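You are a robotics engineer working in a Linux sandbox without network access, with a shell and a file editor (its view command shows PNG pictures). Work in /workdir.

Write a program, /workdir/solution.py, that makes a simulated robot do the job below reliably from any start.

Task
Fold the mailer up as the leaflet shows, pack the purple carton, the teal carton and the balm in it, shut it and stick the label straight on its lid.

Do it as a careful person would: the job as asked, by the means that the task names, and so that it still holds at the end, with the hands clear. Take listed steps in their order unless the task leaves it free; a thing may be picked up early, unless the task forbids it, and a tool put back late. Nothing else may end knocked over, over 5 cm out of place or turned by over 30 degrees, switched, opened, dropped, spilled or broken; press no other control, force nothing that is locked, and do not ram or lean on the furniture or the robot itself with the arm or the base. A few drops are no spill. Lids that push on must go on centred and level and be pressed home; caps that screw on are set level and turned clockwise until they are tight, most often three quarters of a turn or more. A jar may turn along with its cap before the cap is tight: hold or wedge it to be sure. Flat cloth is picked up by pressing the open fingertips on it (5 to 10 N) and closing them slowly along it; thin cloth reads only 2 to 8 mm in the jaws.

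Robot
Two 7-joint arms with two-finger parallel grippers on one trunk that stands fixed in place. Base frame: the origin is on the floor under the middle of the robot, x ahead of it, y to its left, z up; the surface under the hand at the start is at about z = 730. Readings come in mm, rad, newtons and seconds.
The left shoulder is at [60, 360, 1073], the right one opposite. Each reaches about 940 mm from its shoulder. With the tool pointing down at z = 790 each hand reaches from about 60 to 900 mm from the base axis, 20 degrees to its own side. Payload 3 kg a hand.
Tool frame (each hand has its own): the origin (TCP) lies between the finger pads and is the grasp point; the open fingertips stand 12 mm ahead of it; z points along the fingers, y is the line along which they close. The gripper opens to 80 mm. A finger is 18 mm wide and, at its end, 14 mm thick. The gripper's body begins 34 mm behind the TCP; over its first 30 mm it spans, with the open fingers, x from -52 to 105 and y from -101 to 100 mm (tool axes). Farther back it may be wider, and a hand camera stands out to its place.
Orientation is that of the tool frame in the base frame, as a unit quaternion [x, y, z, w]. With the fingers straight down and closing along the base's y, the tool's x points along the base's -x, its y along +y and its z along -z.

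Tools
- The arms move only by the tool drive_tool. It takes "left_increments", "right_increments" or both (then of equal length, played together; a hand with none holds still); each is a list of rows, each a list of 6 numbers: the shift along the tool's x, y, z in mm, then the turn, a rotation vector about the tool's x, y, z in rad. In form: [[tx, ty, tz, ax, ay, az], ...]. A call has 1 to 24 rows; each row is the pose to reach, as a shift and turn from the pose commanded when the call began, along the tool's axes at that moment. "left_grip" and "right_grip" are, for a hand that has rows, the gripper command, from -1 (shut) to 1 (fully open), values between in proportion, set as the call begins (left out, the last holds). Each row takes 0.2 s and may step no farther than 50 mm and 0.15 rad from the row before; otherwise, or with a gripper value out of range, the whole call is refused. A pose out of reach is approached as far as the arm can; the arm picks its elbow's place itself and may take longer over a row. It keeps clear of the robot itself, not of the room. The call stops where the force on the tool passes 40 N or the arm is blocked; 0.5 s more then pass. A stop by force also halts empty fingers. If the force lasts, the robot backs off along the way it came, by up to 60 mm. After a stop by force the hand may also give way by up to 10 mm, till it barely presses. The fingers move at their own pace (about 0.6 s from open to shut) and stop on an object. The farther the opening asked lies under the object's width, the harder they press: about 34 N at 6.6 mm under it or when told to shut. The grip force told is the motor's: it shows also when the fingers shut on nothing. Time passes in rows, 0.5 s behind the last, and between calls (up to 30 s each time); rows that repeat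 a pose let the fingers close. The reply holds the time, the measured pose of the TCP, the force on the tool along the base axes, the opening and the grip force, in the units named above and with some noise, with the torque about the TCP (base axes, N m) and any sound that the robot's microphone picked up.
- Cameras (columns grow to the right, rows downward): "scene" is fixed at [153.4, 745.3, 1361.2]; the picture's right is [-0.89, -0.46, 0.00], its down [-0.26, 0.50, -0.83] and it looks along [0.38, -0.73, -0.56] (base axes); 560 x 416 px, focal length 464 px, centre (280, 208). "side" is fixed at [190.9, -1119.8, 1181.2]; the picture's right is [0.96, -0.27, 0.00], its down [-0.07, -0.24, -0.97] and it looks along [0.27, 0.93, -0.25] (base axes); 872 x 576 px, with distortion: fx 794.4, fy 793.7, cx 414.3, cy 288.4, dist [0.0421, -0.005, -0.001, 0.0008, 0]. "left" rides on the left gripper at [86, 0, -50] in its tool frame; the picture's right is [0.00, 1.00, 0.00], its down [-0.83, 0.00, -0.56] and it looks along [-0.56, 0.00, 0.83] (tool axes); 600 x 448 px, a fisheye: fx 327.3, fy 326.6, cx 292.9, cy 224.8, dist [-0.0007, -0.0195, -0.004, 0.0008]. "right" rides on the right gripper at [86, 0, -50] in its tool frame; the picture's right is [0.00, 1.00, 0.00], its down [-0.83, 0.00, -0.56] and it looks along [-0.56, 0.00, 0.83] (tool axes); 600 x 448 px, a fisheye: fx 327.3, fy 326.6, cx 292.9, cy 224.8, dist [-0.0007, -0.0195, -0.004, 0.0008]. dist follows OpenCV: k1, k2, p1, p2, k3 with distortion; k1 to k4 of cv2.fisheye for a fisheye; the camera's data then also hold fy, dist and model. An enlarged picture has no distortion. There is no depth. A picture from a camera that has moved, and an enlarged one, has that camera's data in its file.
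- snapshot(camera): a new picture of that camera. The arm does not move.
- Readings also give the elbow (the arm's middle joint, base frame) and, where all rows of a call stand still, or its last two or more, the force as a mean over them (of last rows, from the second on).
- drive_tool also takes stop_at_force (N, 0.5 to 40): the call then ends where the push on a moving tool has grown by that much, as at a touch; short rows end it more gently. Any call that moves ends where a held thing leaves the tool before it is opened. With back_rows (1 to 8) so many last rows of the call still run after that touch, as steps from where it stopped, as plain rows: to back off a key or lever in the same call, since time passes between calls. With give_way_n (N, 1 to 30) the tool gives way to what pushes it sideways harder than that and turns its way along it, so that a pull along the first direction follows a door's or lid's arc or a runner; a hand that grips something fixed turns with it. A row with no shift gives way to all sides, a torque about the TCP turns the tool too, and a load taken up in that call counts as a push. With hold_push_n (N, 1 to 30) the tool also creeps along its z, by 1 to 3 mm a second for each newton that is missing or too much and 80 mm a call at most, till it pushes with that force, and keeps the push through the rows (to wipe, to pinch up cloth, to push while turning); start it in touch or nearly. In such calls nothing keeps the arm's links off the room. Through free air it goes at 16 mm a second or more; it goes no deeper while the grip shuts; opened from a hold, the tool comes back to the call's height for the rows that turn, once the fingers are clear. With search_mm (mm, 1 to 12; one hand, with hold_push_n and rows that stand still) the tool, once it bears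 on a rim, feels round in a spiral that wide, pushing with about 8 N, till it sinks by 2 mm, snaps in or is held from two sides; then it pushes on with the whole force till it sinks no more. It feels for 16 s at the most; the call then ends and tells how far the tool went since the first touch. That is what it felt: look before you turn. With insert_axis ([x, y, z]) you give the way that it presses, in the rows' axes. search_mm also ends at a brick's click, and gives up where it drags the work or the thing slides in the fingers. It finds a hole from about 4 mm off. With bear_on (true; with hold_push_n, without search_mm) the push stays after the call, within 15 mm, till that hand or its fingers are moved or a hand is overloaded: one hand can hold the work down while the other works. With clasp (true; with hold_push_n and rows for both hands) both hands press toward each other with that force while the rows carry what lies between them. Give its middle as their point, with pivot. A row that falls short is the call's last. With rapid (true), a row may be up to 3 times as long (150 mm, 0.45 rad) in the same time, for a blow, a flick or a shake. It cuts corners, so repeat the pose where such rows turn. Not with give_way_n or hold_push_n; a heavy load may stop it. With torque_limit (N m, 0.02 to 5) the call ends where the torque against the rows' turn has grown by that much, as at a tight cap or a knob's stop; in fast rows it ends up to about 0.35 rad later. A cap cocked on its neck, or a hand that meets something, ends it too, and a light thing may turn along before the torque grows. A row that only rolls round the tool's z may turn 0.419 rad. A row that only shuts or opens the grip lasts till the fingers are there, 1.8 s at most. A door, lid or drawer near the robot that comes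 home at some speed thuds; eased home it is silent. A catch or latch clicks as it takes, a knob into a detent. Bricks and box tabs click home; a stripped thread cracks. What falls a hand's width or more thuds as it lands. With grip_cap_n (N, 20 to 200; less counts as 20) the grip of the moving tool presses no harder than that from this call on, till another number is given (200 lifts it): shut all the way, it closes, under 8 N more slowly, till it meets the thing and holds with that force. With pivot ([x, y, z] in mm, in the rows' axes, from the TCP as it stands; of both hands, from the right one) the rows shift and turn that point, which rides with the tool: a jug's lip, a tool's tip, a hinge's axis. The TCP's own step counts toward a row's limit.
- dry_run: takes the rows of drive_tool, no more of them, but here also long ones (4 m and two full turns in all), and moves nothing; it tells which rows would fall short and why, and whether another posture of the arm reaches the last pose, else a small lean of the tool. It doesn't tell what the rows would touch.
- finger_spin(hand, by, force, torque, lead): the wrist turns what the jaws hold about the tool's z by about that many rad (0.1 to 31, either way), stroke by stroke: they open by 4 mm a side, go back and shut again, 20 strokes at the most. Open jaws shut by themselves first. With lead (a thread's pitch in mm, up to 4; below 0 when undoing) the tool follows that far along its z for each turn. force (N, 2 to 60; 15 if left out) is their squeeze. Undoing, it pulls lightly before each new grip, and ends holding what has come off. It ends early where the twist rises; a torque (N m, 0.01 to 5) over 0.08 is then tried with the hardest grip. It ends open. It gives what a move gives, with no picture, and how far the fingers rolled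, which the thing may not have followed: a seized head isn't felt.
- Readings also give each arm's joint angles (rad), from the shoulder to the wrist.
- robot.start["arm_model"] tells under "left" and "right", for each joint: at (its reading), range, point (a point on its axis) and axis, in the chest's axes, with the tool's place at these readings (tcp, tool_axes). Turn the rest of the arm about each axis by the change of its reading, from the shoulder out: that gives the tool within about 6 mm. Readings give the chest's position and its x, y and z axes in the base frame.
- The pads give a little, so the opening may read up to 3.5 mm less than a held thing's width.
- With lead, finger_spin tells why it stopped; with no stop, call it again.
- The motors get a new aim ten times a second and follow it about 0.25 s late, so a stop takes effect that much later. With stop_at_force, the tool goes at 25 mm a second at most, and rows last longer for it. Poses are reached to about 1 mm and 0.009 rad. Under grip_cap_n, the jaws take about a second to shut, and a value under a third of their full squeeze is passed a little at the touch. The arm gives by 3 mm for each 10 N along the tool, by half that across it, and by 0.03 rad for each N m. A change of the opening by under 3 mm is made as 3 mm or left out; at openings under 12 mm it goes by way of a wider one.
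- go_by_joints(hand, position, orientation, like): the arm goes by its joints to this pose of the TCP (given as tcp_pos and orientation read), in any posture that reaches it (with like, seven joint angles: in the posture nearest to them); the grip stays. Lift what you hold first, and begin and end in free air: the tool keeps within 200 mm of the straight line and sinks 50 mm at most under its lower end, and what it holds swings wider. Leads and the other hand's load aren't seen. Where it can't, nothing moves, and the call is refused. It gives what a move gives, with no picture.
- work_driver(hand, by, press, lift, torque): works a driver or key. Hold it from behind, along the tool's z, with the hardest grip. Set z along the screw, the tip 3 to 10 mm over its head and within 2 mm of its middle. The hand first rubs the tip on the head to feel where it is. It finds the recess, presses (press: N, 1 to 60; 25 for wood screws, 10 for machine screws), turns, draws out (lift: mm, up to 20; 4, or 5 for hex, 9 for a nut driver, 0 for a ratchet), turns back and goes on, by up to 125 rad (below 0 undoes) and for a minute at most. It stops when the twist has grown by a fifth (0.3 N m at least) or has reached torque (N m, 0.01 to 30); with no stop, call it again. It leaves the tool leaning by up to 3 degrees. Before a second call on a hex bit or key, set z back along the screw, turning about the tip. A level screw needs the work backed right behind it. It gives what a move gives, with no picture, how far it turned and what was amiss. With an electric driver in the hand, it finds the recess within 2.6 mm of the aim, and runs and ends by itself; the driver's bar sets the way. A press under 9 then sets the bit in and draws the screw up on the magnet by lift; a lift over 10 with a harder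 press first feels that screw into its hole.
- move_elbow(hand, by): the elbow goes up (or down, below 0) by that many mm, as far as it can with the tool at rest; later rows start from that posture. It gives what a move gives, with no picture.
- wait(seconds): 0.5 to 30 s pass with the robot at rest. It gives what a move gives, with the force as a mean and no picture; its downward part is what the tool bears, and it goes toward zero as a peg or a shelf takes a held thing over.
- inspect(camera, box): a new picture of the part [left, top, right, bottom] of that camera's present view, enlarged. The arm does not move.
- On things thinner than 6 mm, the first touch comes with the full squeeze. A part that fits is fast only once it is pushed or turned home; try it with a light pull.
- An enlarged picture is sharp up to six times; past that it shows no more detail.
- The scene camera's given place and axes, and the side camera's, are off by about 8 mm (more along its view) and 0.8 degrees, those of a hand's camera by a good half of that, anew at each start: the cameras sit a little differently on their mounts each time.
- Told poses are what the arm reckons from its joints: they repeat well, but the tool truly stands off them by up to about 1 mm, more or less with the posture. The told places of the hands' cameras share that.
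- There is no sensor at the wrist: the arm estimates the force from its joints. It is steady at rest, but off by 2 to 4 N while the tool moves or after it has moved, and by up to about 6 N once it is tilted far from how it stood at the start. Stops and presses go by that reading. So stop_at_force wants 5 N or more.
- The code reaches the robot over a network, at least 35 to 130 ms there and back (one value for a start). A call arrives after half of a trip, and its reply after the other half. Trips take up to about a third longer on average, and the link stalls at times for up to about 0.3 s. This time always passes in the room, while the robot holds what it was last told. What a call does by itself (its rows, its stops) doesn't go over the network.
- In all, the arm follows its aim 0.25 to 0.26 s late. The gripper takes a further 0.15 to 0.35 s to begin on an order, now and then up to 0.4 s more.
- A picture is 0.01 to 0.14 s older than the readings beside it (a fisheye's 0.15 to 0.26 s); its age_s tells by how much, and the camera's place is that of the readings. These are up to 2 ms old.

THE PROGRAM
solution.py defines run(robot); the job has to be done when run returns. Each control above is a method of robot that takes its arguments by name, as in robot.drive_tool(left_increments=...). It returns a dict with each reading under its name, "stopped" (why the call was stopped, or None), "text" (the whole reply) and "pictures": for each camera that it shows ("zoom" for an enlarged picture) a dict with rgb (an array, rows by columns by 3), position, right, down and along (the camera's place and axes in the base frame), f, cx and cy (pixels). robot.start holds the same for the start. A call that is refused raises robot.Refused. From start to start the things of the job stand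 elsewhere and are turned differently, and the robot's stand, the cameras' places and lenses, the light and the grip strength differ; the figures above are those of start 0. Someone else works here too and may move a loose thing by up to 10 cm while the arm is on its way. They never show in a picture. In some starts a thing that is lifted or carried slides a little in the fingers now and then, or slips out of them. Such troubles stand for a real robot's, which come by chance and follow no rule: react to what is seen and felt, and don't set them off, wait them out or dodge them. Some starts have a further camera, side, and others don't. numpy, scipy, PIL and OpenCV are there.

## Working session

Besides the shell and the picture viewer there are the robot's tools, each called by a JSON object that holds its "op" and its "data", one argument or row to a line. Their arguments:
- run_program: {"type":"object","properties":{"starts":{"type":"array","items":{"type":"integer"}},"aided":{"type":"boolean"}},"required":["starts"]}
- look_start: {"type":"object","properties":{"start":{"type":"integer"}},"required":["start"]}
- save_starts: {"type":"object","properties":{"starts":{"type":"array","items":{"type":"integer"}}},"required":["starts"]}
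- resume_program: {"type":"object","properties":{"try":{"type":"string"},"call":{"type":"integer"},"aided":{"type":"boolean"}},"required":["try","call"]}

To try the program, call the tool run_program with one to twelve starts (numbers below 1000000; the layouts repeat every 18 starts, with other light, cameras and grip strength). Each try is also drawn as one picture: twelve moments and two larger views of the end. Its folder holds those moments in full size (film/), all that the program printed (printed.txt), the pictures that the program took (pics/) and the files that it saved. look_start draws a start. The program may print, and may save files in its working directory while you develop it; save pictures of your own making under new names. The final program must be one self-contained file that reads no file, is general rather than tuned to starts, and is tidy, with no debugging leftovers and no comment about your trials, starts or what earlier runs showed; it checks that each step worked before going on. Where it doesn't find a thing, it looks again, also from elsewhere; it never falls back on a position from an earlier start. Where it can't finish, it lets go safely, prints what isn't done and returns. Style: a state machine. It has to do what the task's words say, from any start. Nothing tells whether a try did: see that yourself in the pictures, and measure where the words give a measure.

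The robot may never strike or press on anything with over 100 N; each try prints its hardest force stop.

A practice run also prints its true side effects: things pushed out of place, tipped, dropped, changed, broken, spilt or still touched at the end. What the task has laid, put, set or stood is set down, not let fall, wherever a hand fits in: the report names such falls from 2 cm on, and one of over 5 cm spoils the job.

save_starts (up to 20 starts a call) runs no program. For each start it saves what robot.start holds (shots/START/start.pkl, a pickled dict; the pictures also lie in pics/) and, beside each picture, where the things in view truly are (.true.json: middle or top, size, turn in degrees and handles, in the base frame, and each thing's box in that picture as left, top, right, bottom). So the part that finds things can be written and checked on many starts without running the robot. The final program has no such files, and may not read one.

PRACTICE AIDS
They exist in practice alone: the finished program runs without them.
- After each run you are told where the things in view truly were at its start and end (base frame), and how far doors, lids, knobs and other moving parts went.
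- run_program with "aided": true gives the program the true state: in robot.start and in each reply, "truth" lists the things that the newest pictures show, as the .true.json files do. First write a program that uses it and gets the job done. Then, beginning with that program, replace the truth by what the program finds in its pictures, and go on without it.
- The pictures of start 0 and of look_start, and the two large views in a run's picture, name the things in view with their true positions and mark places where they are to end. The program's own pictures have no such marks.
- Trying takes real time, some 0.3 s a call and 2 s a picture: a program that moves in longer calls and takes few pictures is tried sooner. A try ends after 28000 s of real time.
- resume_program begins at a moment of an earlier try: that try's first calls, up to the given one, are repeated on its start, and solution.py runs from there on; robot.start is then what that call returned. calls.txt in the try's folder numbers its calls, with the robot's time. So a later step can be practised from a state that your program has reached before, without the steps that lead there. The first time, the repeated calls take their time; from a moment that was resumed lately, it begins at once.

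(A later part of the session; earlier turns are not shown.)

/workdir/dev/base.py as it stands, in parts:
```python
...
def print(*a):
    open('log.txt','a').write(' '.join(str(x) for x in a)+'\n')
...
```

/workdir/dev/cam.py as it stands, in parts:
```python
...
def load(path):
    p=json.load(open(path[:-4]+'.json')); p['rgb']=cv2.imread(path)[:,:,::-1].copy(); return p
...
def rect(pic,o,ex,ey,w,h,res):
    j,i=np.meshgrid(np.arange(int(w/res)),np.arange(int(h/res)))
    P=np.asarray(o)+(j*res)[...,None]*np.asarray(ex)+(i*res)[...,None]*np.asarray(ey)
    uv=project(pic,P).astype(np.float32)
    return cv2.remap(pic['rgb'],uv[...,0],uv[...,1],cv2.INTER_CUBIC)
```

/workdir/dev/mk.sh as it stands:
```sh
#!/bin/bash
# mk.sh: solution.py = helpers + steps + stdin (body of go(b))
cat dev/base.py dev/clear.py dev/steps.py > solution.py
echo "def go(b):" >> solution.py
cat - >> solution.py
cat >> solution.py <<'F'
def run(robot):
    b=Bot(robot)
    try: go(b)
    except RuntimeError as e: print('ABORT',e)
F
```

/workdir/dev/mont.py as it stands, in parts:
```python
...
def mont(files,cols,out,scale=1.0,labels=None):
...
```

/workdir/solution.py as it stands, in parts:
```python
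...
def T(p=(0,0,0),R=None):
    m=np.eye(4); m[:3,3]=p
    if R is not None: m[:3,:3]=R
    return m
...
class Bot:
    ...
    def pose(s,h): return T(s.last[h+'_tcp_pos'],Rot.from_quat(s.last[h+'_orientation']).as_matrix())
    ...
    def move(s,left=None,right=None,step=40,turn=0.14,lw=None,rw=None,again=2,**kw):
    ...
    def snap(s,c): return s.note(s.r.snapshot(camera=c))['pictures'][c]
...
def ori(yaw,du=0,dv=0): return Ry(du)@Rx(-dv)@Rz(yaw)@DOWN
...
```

View /workdir/v/a.png

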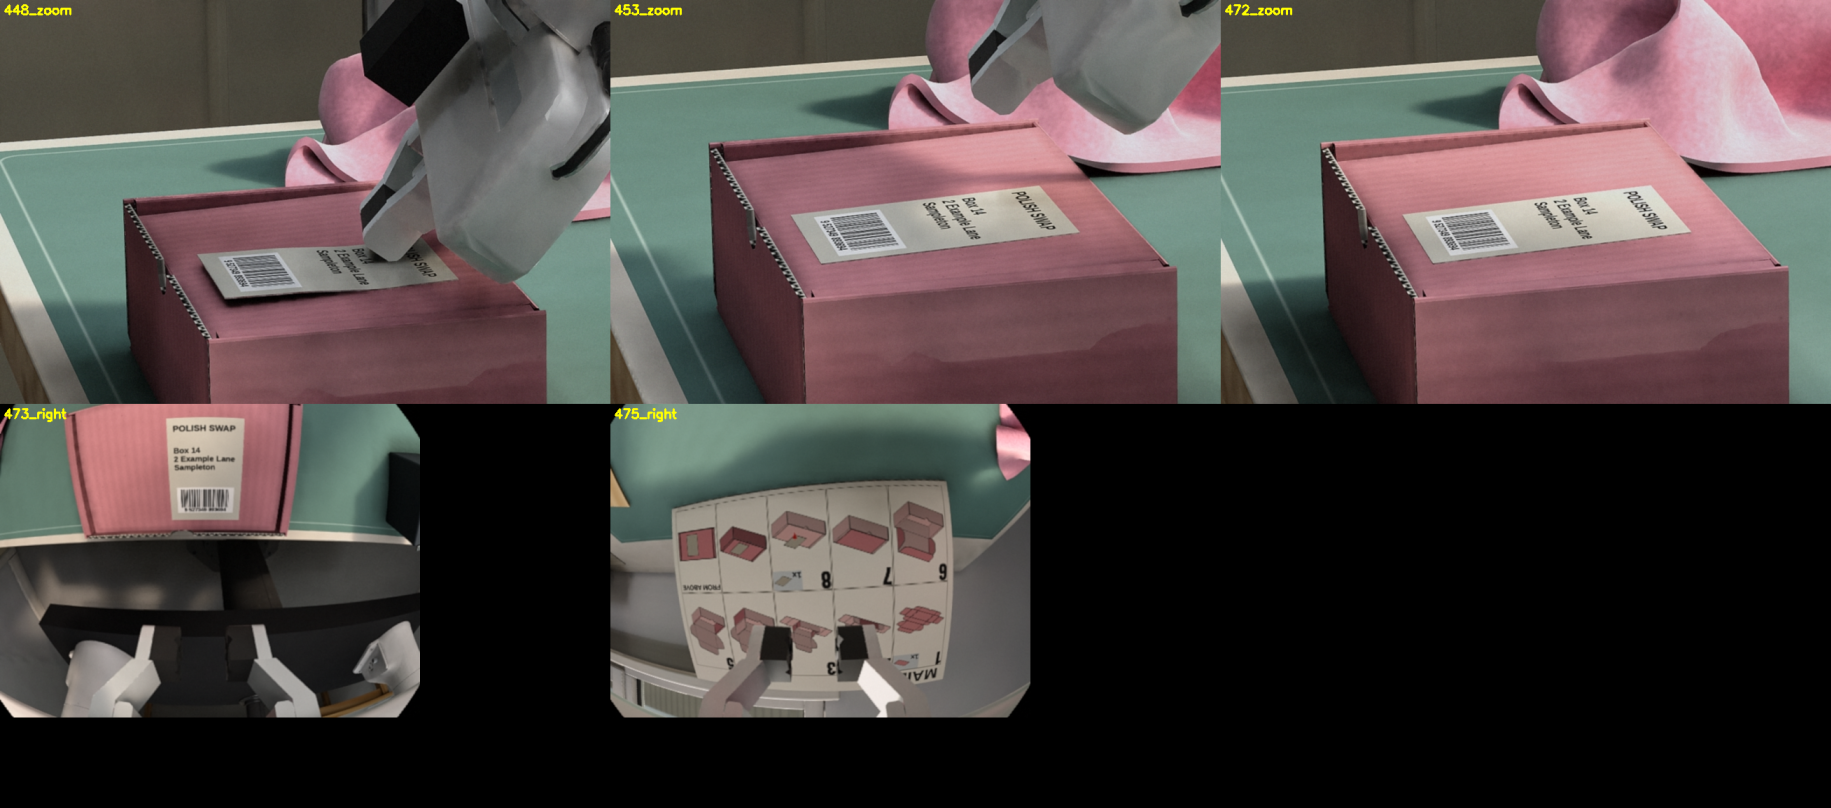

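```bash
cd /workdir && ls runs/074_start0/ runs/074_start0/film; cat dev/cam.py; python3 - <<'E'
import json,glob
for i in range(18):
    seen={}
    for f in glob.glob(f'shots/{i}/pics/*.true.json'):
        d=json.load(open(f))
        for t in d['things']: seen[t['name']]=t
        if i==0: print([k for k in d])
    print(i,[(n,seen[n]['centre'],seen[n].get('yaw'),seen[n].get('size')) for n in ('leaflet',) if n in seen], sorted(n for n in seen if not n.startswith('mailer') and n not in('label','label feeder','balm','purple carton','teal carton','leaflet')))
E
```

```text
runs/074_start0/:
calls.txt
film
film.png
log.txt
pics
printed.txt
solution.py

runs/074_start0/film:
00_549s.png
01_549s.png
02_549s.png
03_578s.png
04_578s.png
05_578s.png
06_578s.png
07_578s.png
08_578s.png
09_594s.png
10_594s.png
11_594s.png
import numpy as np, cv2, json
def load(path):
    p=json.load(open(path[:-4]+'.json')); p['rgb']=cv2.imread(path)[:,:,::-1].copy(); return p
def project(pic,P):
    P=np.asarray(P,float)-np.asarray(pic['position'])
    x,y,z=P@np.asarray(pic['right']),P@np.asarray(pic['down']),P@np.asarray(pic['along'])
    f=pic['f'];fy=pic.get('fy',f);m=pic.get('model')
    if m=='fisheye':
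        r=np.hypot(x,y)+1e-9; t=np.arctan2(r,z); k=pic['dist']
        td=t*(1+k[0]*t**2+k[1]*t**4+k[2]*t**6+k[3]*t**8)
        td=np.where(t>1.35,9,td)
        a,b=x/r*td,y/r*td
    else:
        z=np.maximum(z,1e-3)
        a,b=x/z,y/z
        if m:
            k1,k2,p1,p2,k3=pic['dist']; r2=a*a+b*b; s=1+k1*r2+k2*r2*r2+k3*r2**3
            a,b=a*s+2*p1*a*b+p2*(r2+2*a*a),b*s+p1*(r2+2*b*b)+2*p2*a*b
    return np.stack([f*a+pic['cx'],fy*b+pic['cy']],-1)
def rect(pic,o,ex,ey,w,h,res):
    j,i=np.meshgrid(np.arange(int(w/res)),np.arange(int(h/res)))
    P=np.asarray(o)+(j*res)[...,None]*np.asarray(ex)+(i*res)[...,None]*np.asarray(ey)
    uv=project(pic,P).astype(np.float32)
    return cv2.remap(pic['rgb'],uv[...,0],uv[...,1],cv2.INTER_CUBIC)
['time_s', 'things']
['time_s', 'things']
['time_s', 'things']
['time_s', 'things']
0 [] ['swatch stick']
1 [] ['goods board', 'swatch stick']
2 [] ['pink towel']
3 [] ['swatch stick']
4 [] ['goods board', 'stick rest', 'swatch stick']
5 [] ['goods board']
6 [('leaflet', [842.0, 83.0, 863.0], -85.0, [420.0, 193.0, 265.0])] ['swatch stick']
7 [] ['swatch stick']
8 [] ['stick rest', 'swatch stick']
9 [] ['goods board', 'swatch stick']
10 [] []
11 [] ['goods board', 'stick rest', 'swatch stick']
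12 [] ['swatch stick']
13 [] ['goods board', 'swatch stick']
14 [] ['goods board', 'stick rest', 'swatch stick']
15 [] ['goods board', 'stick rest', 'swatch stick']
16 [] ['swatch stick']
17 [] ['swatch stick']
```

View /workdir/runs/074_start0/film.png

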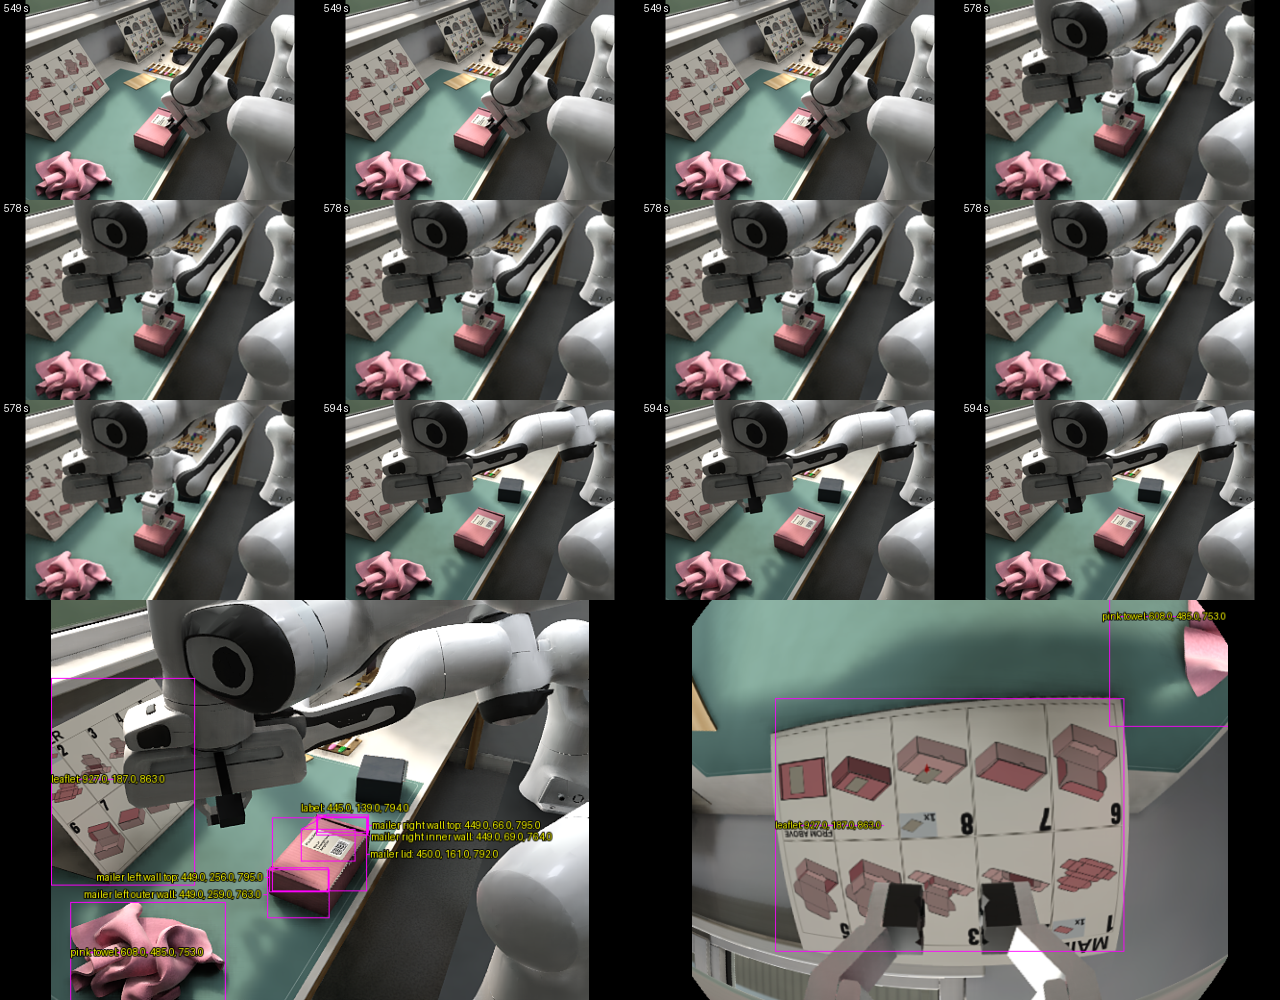

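```bash
cd /workdir && python3 - <<'E'
import sys; sys.path.insert(0,'dev')
from cam import *; from mont import mont
p=load('runs/074_start0/pics/475_right.png')
a=np.radians(7); c=np.array([927,187,863.]); f=np.array([np.cos(a),np.sin(a),0]); r=np.array([np.sin(a),-np.cos(a),0])
upv=f*193+np.array([0,0,265.]); upv/=np.linalg.norm(upv)
im=rect(p,c-r*230+upv*180,r,-upv,460,360,0.4)
cv2.imwrite('v/b.png',im[:,:,::-1])
mont([f'shots/{i}/pics/'+[x for x in __import__('os').listdir(f'shots/{i}/pics') if x.endswith('scene.png')][0] for i in range(1,13)],4,'v/a.png',0.85,list(range(1,13)))
E
```

```text
(no output)
```

View /workdir/v/b.png

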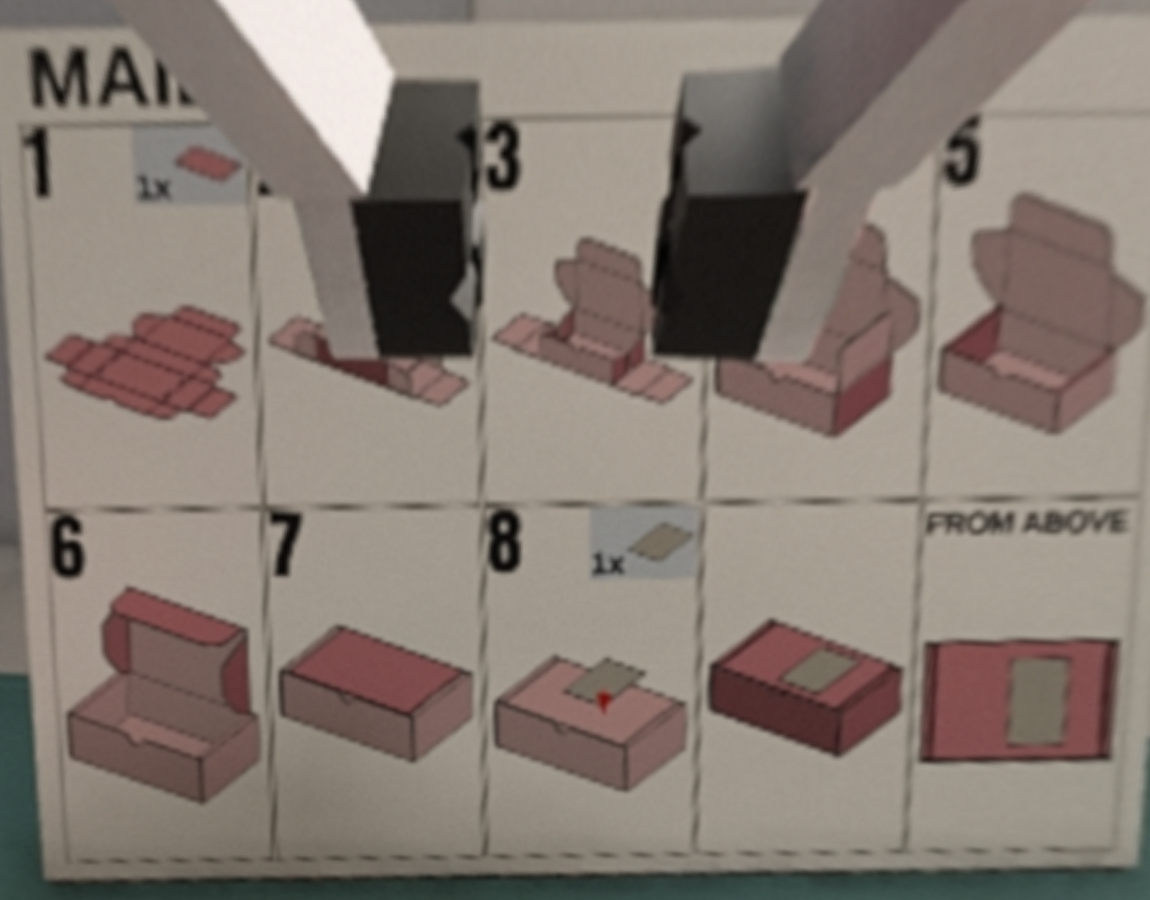

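View /workdir/v/a.png

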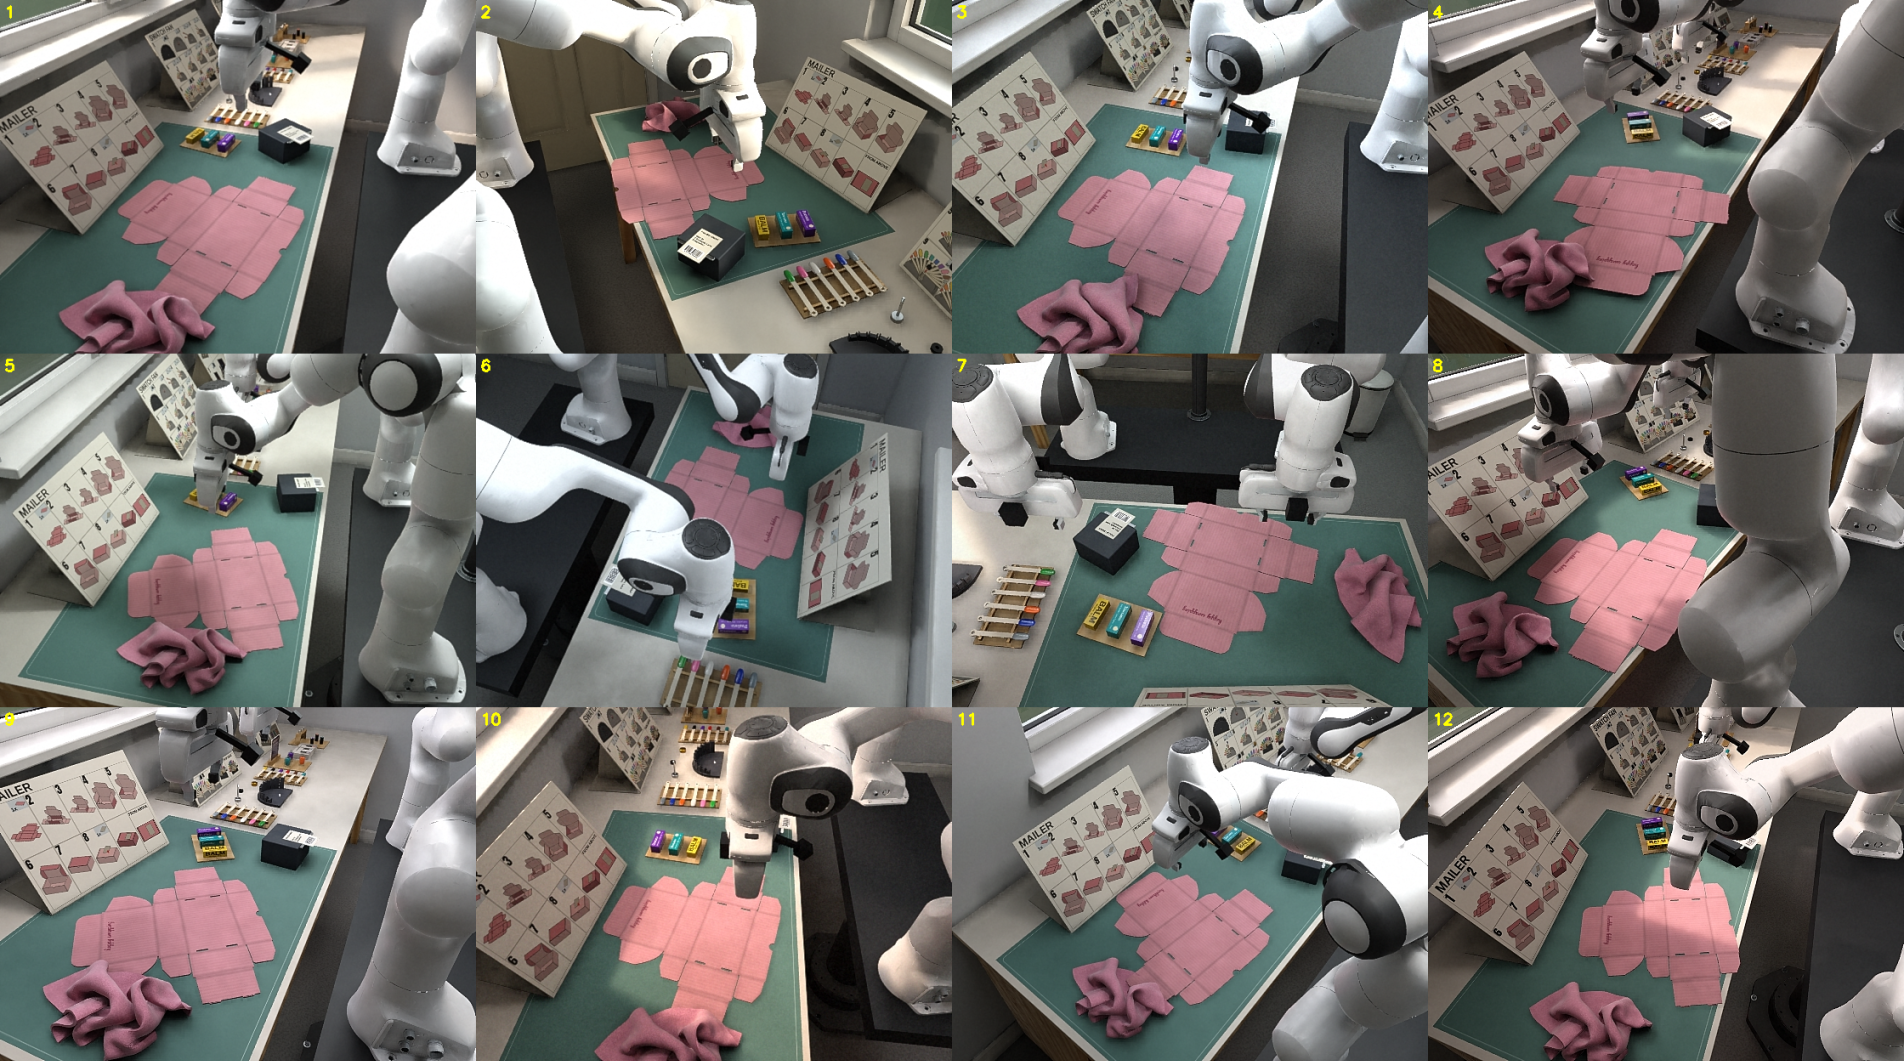

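```bash
cd /workdir && python3 - <<'E'
import pickle,json,glob,numpy as np
for i in range(18):
    d=pickle.load(open(f'shots/{i}/start.pkl','rb')); seen={}
    for f in glob.glob(f'shots/{i}/pics/*.true.json'):
        for t in json.load(open(f))['things']: seen[t['name']]=t
    m=seen['mailer']
    print(i,np.round(d['left_tcp_pos']),np.round(d['right_tcp_pos']),d['left_orientation'],d['right_orientation'],m['centre'],m['yaw']+90,list(d['pictures']),d['pictures']['left']['rgb'].shape,round(d['pictures']['left']['f']))
print({k:v for k,v in d['pictures']['left'].items() if k!='rgb'})
E
cp solution.py dev/last_exp.py
dev/mk.sh <<'E'
    import pickle
    out=[]
    def shot(*hs):
        for h in hs:
            p=b.snap(h); out.append(dict(hand=h,pic=p,pose=b.pose(h),truth=dict(b.tr),t=b.last['t']))
    b.move(left=T([400,260,1090],ori(0,14)),right=T([400,-110,1090],ori(0,14)),lw=80,rw=80); shot('left','right')
    b.move(left=T([520,330,1020],ori(-80)),right=T([520,-70,1020],ori(80))); shot('left','right')
    b.move(left=T([440,280,900],ori(-50)),right=T([440,-10,900],ori(50))); shot('left','right')
    b.move(left=T([560,300,1050],ori(0)),right=T([560,-170,1000],ori(0))); shot('left','right')
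    pickle.dump(out,open('survey.pkl','wb'))
E
```

```text
0 [ 508.  154. 1063.] [ 534. -256. 1043.] [0.0, 1.0, 0.0, 0.0] [0.0, 1.0, 0.0, 0.0] [529.0, 147.0, 731.0] -16.0 ['scene', 'right', 'left', 'side'] (448, 600, 3) 327
1 [ 407.   55. 1067.] [ 555. -355. 1068.] [0.0, 1.0, 0.0, 0.0] [0.0, 1.0, 0.0, 0.0] [431.0, 87.0, 731.0] -12.0 ['scene', 'right', 'left', 'side'] (448, 600, 3) 327
2 [629. 283. 981.] [ 497. -243. 1071.] [0.0, 1.0, 0.0, 0.0] [-0.001, 1.0, 0.0, 0.0] [456.0, 146.0, 731.0] -6.0 ['scene', 'right', 'left', 'side'] (448, 600, 3) 327
3 [480.  67. 976.] [ 516. -299.  970.] [0.0, 1.0, 0.0, 0.0] [0.0, 1.0, 0.0, 0.0] [537.0, 90.0, 732.0] -5.0 ['scene', 'right', 'left', 'side'] (448, 600, 3) 327
4 [ 469.  241. 1028.] [ 501. -169.  992.] [-0.001, 1.0, 0.0, 0.0] [0.0, 1.0, 0.0, 0.0] [452.0, 220.0, 732.0] 108.0 ['scene', 'right', 'left', 'side'] (448, 600, 3) 327
5 [509. 127. 973.] [ 530. -232. 1002.] [-0.001, 1.0, 0.0, 0.0] [-0.001, 1.0, 0.0, 0.0] [439.0, 159.0, 731.0] 22.0 ['scene', 'right', 'left', 'side'] (448, 600, 3) 327
6 [641. 156. 973.] [ 580. -302. 1003.] [0.0, 1.0, 0.0, 0.0] [0.0, 1.0, 0.0, 0.0] [425.0, 130.0, 731.0] -5.0 ['scene', 'right', 'left', 'side'] (448, 600, 3) 327
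7 [553. 230. 979.] [ 622. -252.  994.] [0.0, 1.0, 0.0, 0.0] [0.0, 1.0, 0.0, 0.0] [431.0, 128.0, 731.0] -14.0 ['scene', 'right', 'left', 'side'] (448, 600, 3) 327
8 [601. 192. 976.] [ 615. -271.  986.] [-0.001, 1.0, 0.0, 0.0] [0.0, 1.0, 0.0, 0.0] [404.0, 192.0, 731.0] 11.0 ['scene', 'right', 'left', 'side'] (448, 600, 3) 327
9 [ 464.  265. 1076.] [ 505. -148. 1049.] [0.0, 1.0, 0.0, 0.0] [-0.001, 1.0, -0.001, -0.001] [472.0, 238.0, 732.0] 37.0 ['scene', 'right', 'left', 'side'] (448, 600, 3) 327
10 [ 449.  320. 1000.] [ 418. -581. 1052.] [0.001, 1.0, 0.001, 0.001] [0.002, 1.0, 0.0, 0.001] [491.0, 289.0, 732.0] -11.0 ['scene', 'right', 'left', 'side'] (448, 600, 3) 327
11 [ 496.  221. 1074.] [ 494. -233. 1014.] [0.0, 1.0, 0.0, 0.0] [-0.001, 1.0, 0.002, -0.001] [455.0, 212.0, 732.0] -8.0 ['scene', 'right', 'left', 'side'] (448, 600, 3) 327
12 [492. 204. 977.] [ 575. -240.  988.] [0.001, 1.0, 0.0, 0.0] [0.0, 1.0, 0.0, 0.0] [495.0, 188.0, 731.0] 24.0 ['scene', 'right', 'left', 'side'] (448, 600, 3) 327
13 [ 469.  262. 1017.] [ 596. -140.  977.] [0.0, 1.0, 0.0, 0.001] [0.002, 1.0, 0.0, 0.002] [452.0, 232.0, 732.0] -16.0 ['scene', 'right', 'left', 'side'] (448, 600, 3) 327
14 [ 500.  263. 1064.] [ 512. -153.  996.] [-0.001, 1.0, 0.0, 0.0] [0.0, 1.0, 0.0, -0.001] [461.0, 299.0, 732.0] 38.0 ['scene', 'right', 'left', 'side'] (448, 600, 3) 327
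15 [ 504.  107. 1028.] [ 574. -279.  976.] [-0.001, 1.0, 0.0, -0.001] [-0.001, 1.0, -0.001, 0.0] [534.0, 110.0, 731.0] 16.0 ['scene', 'right', 'left', 'side'] (448, 600, 3) 327
16 [479.  78. 985.] [ 508. -371.  971.] [0.0, 1.0, 0.0, 0.0] [0.0, 1.0, 0.0, 0.0] [541.0, 50.0, 731.0] 14.0 ['scene', 'right', 'left', 'side'] (448, 600, 3) 327
17 [ 521.  310. 1007.] [ 497. -216. 1025.] [0.0, 1.0, 0.0, 0.0] [0.001, 1.0, 0.0, 0.0] [495.0, 203.0, 732.0] -27.0 ['scene', 'right', 'left', 'side'] (448, 600, 3) 327
{'position': array([ 435.6,  309.6, 1057.5]), 'right': array([0.0012, 1.    , 0.001 ]), 'down': array([ 0.826 , -0.0015,  0.5638]), 'along': array([ 5.638e-01,  2.000e-04, -8.260e-01]), 'f': 327.3, 'cx': 292.9, 'cy': 224.8, 'fy': 326.6, 'dist': array([-0.0007, -0.0195, -0.004 ,  0.0008]), 'model': 'fisheye', 'age_s': 0.235}
```

{"op": "run_program", "data": {
  "starts": [0,1,2,3,4,5,6,7,8,9,10,11],
  "aided": true
}}

```text
start 0: the program ran to its end; ended at 10 s after 12 calls; force stops 0; side effects: none; picture: runs/075_start0/film.png
truly, at the start (base frame, mm): mailer middle [529.0, 147.0, 731.0], turned -106.0 degrees; purple carton middle [774.0, -134.0, 749.0], turned -12.0 degrees; mailer inside top [533.0, 146.0, 733.0], turned -106.0 degrees; teal carton middle [760.0, -189.0, 749.0], turned -15.0 degrees; balm middle [746.0, -244.0, 747.0], turned -18.0 degrees; label middle [410.0, -187.0, 805.0], turned -76.0 degrees; label feeder middle [447.0, -178.0, 767.0], turned -76.0 degrees; swatch stick middle [624.0, -368.0, 748.0], turned 89.0 degrees; swatch stick middle [658.0, -368.0, 748.0], turned 90.0 degrees; mailer front wall middle [440.0, 173.0, 731.0], turned to 0.0 degrees (shut 90.0, open 0.0); swatch stick middle [691.0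, -368.0, 748.0], turned 91.0 degrees; mailer back wall middle [618.0, 121.0, 731.0], turned to -0.0 degrees (shut 90.0, open 0.0); mailer left outer wall middle [565.0, 272.0, 731.0], turned to 0.0 degrees (shut 90.0, open 0.0); mailer right outer wall middle [492.0, 23.0, 731.0], turned to 0.0 degrees (shut 90.0, open 0.0); mailer left front ear middle [475.0, 291.0, 731.0], turned to -0.0 degrees (shut 90.0, open 0.0); mailer right front ear middle [406.0, 56.0, 731.0], turned to -0.0 degrees (shut 90.0, open 0.0)
truly, at the end (base frame, mm): mailer middle [529.0, 147.0, 731.0], turned -106.0 degrees; purple carton middle [774.0, -134.0, 749.0], turned -12.0 degrees; mailer inside top [533.0, 146.0, 733.0], turned -106.0 degrees; teal carton middle [760.0, -189.0, 749.0], turned -15.0 degrees; balm middle [746.0, -244.0, 747.0], turned -18.0 degrees; label middle [410.0, -187.0, 805.0], turned -76.0 degrees; label feeder middle [447.0, -178.0, 767.0], turned -76.0 degrees; mailer right inner wall middle [473.0, -44.0, 731.0], turned to 0.0 degrees (shut 90.0, open 0.0); mailer left wall top middle [575.0, 306.0, 731.0], turned to 0.0 degrees (shut 90.0, open 0.0); mailer left outer wall middle [565.0, 272.0, 731.0], turned to 0.0 degrees (shut 90.0, open 0.0); mailer right back ear middle [583.0, 4.0, 731.0], turned to 0.0 degrees (shut 90.0, open 0.0); swatch stick middle [624.0, -368.0, 748.0], turned 89.0 degrees; mailer right wall top middle [483.0, -11.0, 731.0], turned to 0.0 degrees (shut 90.0, open 0.0); mailer left inner wall middle [585.0, 339.0, 731.0], turned to 0.0 degrees (shut 90.0, open 0.0); swatch stick middle [658.0, -368.0, 748.0], turned 90.0 degrees; mailer left front ear middle [475.0, 291.0, 731.0], turned to -0.0 degrees (shut 90.0, open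 0.0)
truly, parts that move: mailer front wall turns from 90 (shut) to 0 (open) degrees: 0 at the start, 0 to 0 on the way, 0 at the end; mailer back wall turns from 90 (shut) to 0 (open) degrees: -0 at the start, -0 to -0 on the way, -0 at the end; mailer left outer wall turns from 90 (shut) to 0 (open) degrees: 0 at the start, 0 to 0 on the way, 0 at the end; mailer right outer wall turns from 90 (shut) to 0 (open) degrees: 0 at the start, 0 to 0 on the way, 0 at the end; mailer left front ear turns from 90 (shut) to 0 (open) degrees: -0 at the start, -0 to -0 on the way, -0 at the end; mailer right front ear turns from 90 (shut) to 0 (open) degrees: -0 at the start, -0 to -0 on the way, -0 at the end; mailer right inner wall turns from 90 (shut) to 0 (open) degrees: 0 at the start, 0 to 0 on the way, 0 at the end; mailer right wall top turns from 90 (shut) to 0 (open) degrees: 0 at the start, 0 to 0 on the way, 0 at the end

start 1: the program ran to its end; ended at 9 s after 12 calls; force stops 0; side effects: none; picture: runs/075_start1/film.png
truly, at the start (base frame, mm): mailer middle [431.0, 87.0, 731.0], turned -102.0 degrees; purple carton middle [579.0, -269.0, 749.0], turned 84.0 degrees; mailer inside top [435.0, 86.0, 733.0], turned -102.0 degrees; teal carton middle [636.0, -277.0, 749.0], turned 82.0 degrees; balm middle [691.0, -285.0, 747.0], turned 79.0 degrees; label middle [369.0, -285.0, 805.0], turned -120.0 degrees; swatch stick middle [558.0, -468.0, 748.0], turned 90.0 degrees; swatch stick middle [524.0, -468.0, 748.0], turned 89.0 degrees; swatch stick middle [591.0, -468.0, 748.0], turned 91.0 degrees; label feeder middle [402.0, -305.0, 767.0], turned -120.0 degrees; swatch stick middle [629.0, -468.0, 748.0], turned 89.0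 degrees; mailer front wall middle [341.0, 106.0, 731.0], turned to 0.0 degrees (shut 90.0, open 0.0); mailer right outer wall middle [405.0, -40.0, 732.0], turned to 0.0 degrees (shut 90.0, open 0.0); goods board middle [636.0, -277.0, 733.0], turned 82.0 degrees; mailer right front ear middle [317.0, -14.0, 732.0], turned to 0.0 degrees (shut 90.0, open 0.0); swatch stick middle [663.0, -468.0, 748.0], turned 90.0 degrees
truly, at the end (base frame, mm): mailer middle [431.0, 87.0, 731.0], turned -102.0 degrees; purple carton middle [579.0, -269.0, 749.0], turned 84.0 degrees; mailer inside top [435.0, 86.0, 733.0], turned -102.0 degrees; teal carton middle [636.0, -277.0, 749.0], turned 82.0 degrees; balm middle [691.0, -285.0, 747.0], turned 79.0 degrees; label middle [369.0, -285.0, 805.0], turned -120.0 degrees; mailer right lid wing middle [591.0, -58.0, 732.0], turned to 0.0 degrees (shut 90.0, open 0.0); goods board middle [636.0, -277.0, 733.0], turned 82.0 degrees; mailer right back ear middle [496.0, -51.0, 732.0], turned to 0.0 degrees (shut 90.0, open 0.0); label feeder middle [402.0, -305.0, 767.0], turned -120.0 degrees; pink towel middle [508.0, 385.0, 753.0], its own corners [[564.0, 473.0, 733.0], [452.0, 399.0, 732.0], [386.0, 333.0, 733.0], [675.0, 394.0, 733.0]], 31% lying open; mailer right inner wall middle [391.0, -108.0, 732.0], turned to -0.0 degrees (shut 90.0, open 0.0); mailer right wall top middle [398.0, -74.0, 732.0], turned to -0.0 degrees (shut 90.0, open 0.0); mailer left inner wall middle [472.0, 282.0, 732.0], turned to 0.2 degrees (shut 90.0, open 0.0); mailer left wall top middle [465.0, 249.0, 732.0], turned to 0.2 degrees (shut 90.0, open 0.0); mailer right outer wall middle [405.0, -40.0, 732.0], turned to 0.0 degrees (shut 90.0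, open 0.0)
truly, parts that move: mailer front wall turns from 90 (shut) to 0 (open) degrees: 0 at the start, 0 to 0 on the way, 0 at the end; mailer right outer wall turns from 90 (shut) to 0 (open) degrees: 0 at the start, 0 to 0 on the way, 0 at the end; mailer right front ear turns from 90 (shut) to 0 (open) degrees: 0 at the start, 0 to 0 on the way, 0 at the end; mailer right inner wall turns from 90 (shut) to 0 (open) degrees: -0 at the start, -0 to -0 on the way, -0 at the end; mailer right wall top turns from 90 (shut) to 0 (open) degrees: -0 at the start, -0 to -0 on the way, -0 at the end; mailer left front ear turns from 90 (shut) to 0 (open) degrees: -0 at the start, -0 to -0 on the way, -0 at the end; mailer left wall top turns from 90 (shut) to 0 (open) degrees: 0.2 at the start, 0.2 to 0.2 on the way, 0.2 at the end; mailer left inner wall turns from 90 (shut) to 0 (open) degrees: 0.2 at the start, 0.2 to 0.2 on the way, 0.2 at the end

start 2: the program ran to its end; ended at 10 s after 12 calls; force stops 0; side effects: none; picture: runs/075_start2/film.png
truly, at the start (base frame, mm): mailer middle [456.0, 146.0, 731.0], turned -96.0 degrees; purple carton middle [748.0, -180.0, 749.0], turned -102.0 degrees; mailer inside top [460.0, 145.0, 733.0], turned -96.0 degrees; teal carton middle [693.0, -165.0, 749.0], turned -105.0 degrees; balm middle [639.0, -151.0, 747.0], turned -108.0 degrees; label middle [453.0, -208.0, 805.0], turned -58.0 degrees; mailer left lid wing middle [651.0, 237.0, 731.0], turned to 0.0 degrees (shut 90.0, open 0.0); mailer left back ear middle [559.0, 258.0, 731.0], turned to 0.0 degrees (shut 90.0, open 0.0); mailer lid middle [639.0, 127.0, 731.0], turned to -0.0 degrees (shut 90.0, open 0.0); mailer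 left wall top middle [472.0, 310.0, 731.0], turned to 0.0 degrees (shut 90.0, open 0.0); mailer left outer wall middle [469.0, 275.0, 731.0], turned to 0.0 degrees (shut 90.0, open 0.0); mailer left inner wall middle [476.0, 344.0, 731.0], turned to 0.0 degrees (shut 90.0, open 0.0); mailer back wall middle [548.0, 136.0, 731.0], turned to -0.0 degrees (shut 90.0, open 0.0); pink towel middle [608.0, 485.0, 753.0], its own corners [[664.0, 573.0, 733.0], [552.0, 499.0, 732.0], [489.0, 439.0, 733.0], [775.0, 494.0, 733.0]], 30% lying open; label feeder middle [486.0, -188.0, 767.0], turned -58.0 degrees; mailer tuck flap middle [726.0, 119.0, 731.0], turned to -0.0 degrees (shut 90.0, open 0.0)
truly, at the end (base frame, mm): mailer middle [456.0, 146.0, 731.0], turned -96.0 degrees; purple carton middle [748.0, -180.0, 749.0], turned -102.0 degrees; mailer inside top [460.0, 145.0, 733.0], turned -96.0 degrees; teal carton middle [693.0, -165.0, 749.0], turned -105.0 degrees; balm middle [639.0, -151.0, 747.0], turned -108.0 degrees; label middle [453.0, -208.0, 805.0], turned -58.0 degrees; label feeder middle [486.0, -188.0, 767.0], turned -58.0 degrees; goods board middle [693.0, -165.0, 733.0], turned -105.0 degrees; mailer right inner wall middle [436.0, -52.0, 731.0], turned to 0.0 degrees (shut 90.0, open 0.0); swatch stick middle [624.0, -368.0, 748.0], turned 89.0 degrees; mailer left back ear middle [559.0, 258.0, 731.0], turned to 0.0 degrees (shut 90.0, open 0.0); mailer right back ear middle [535.0, 15.0, 731.0], turned to 0.0 degrees (shut 90.0, open 0.0); swatch stick middle [658.0, -368.0, 748.0], turned 90.0 degrees; mailer left wall top middle [472.0, 310.0, 731.0], turned to 0.0 degrees (shut 90.0, open 0.0); mailer right wall top middle [439.0, -18.0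, 731.0], turned to 0.0 degrees (shut 90.0, open 0.0); mailer left outer wall middle [469.0, 275.0, 731.0], turned to 0.0 degrees (shut 90.0, open 0.0)
truly, parts that move: mailer left lid wing turns from 90 (shut) to 0 (open) degrees: 0 at the start, 0 to 0 on the way, 0 at the end; mailer left back ear turns from 90 (shut) to 0 (open) degrees: 0 at the start, 0 to 0 on the way, 0 at the end; mailer lid turns from 90 (shut) to 0 (open) degrees: -0 at the start, -0 to -0 on the way, -0 at the end; mailer left wall top turns from 90 (shut) to 0 (open) degrees: 0 at the start, 0 to 0 on the way, 0 at the end; mailer left outer wall turns from 90 (shut) to 0 (open) degrees: 0 at the start, 0 to 0 on the way, 0 at the end; mailer left inner wall turns from 90 (shut) to 0 (open) degrees: 0 at the start, 0 to 0 on the way, 0 at the end; mailer back wall turns from 90 (shut) to 0 (open) degrees: -0 at the start, -0 to -0 on the way, -0 at the end; mailer tuck flap turns from 90 (shut) to 0 (open) degrees: -0 at the start, -0 to -0 on the way, -0 at the end

start 3: the program ran to its end; ended at 9 s after 12 calls; force stops 0; side effects: none; picture: runs/075_start3/film.png
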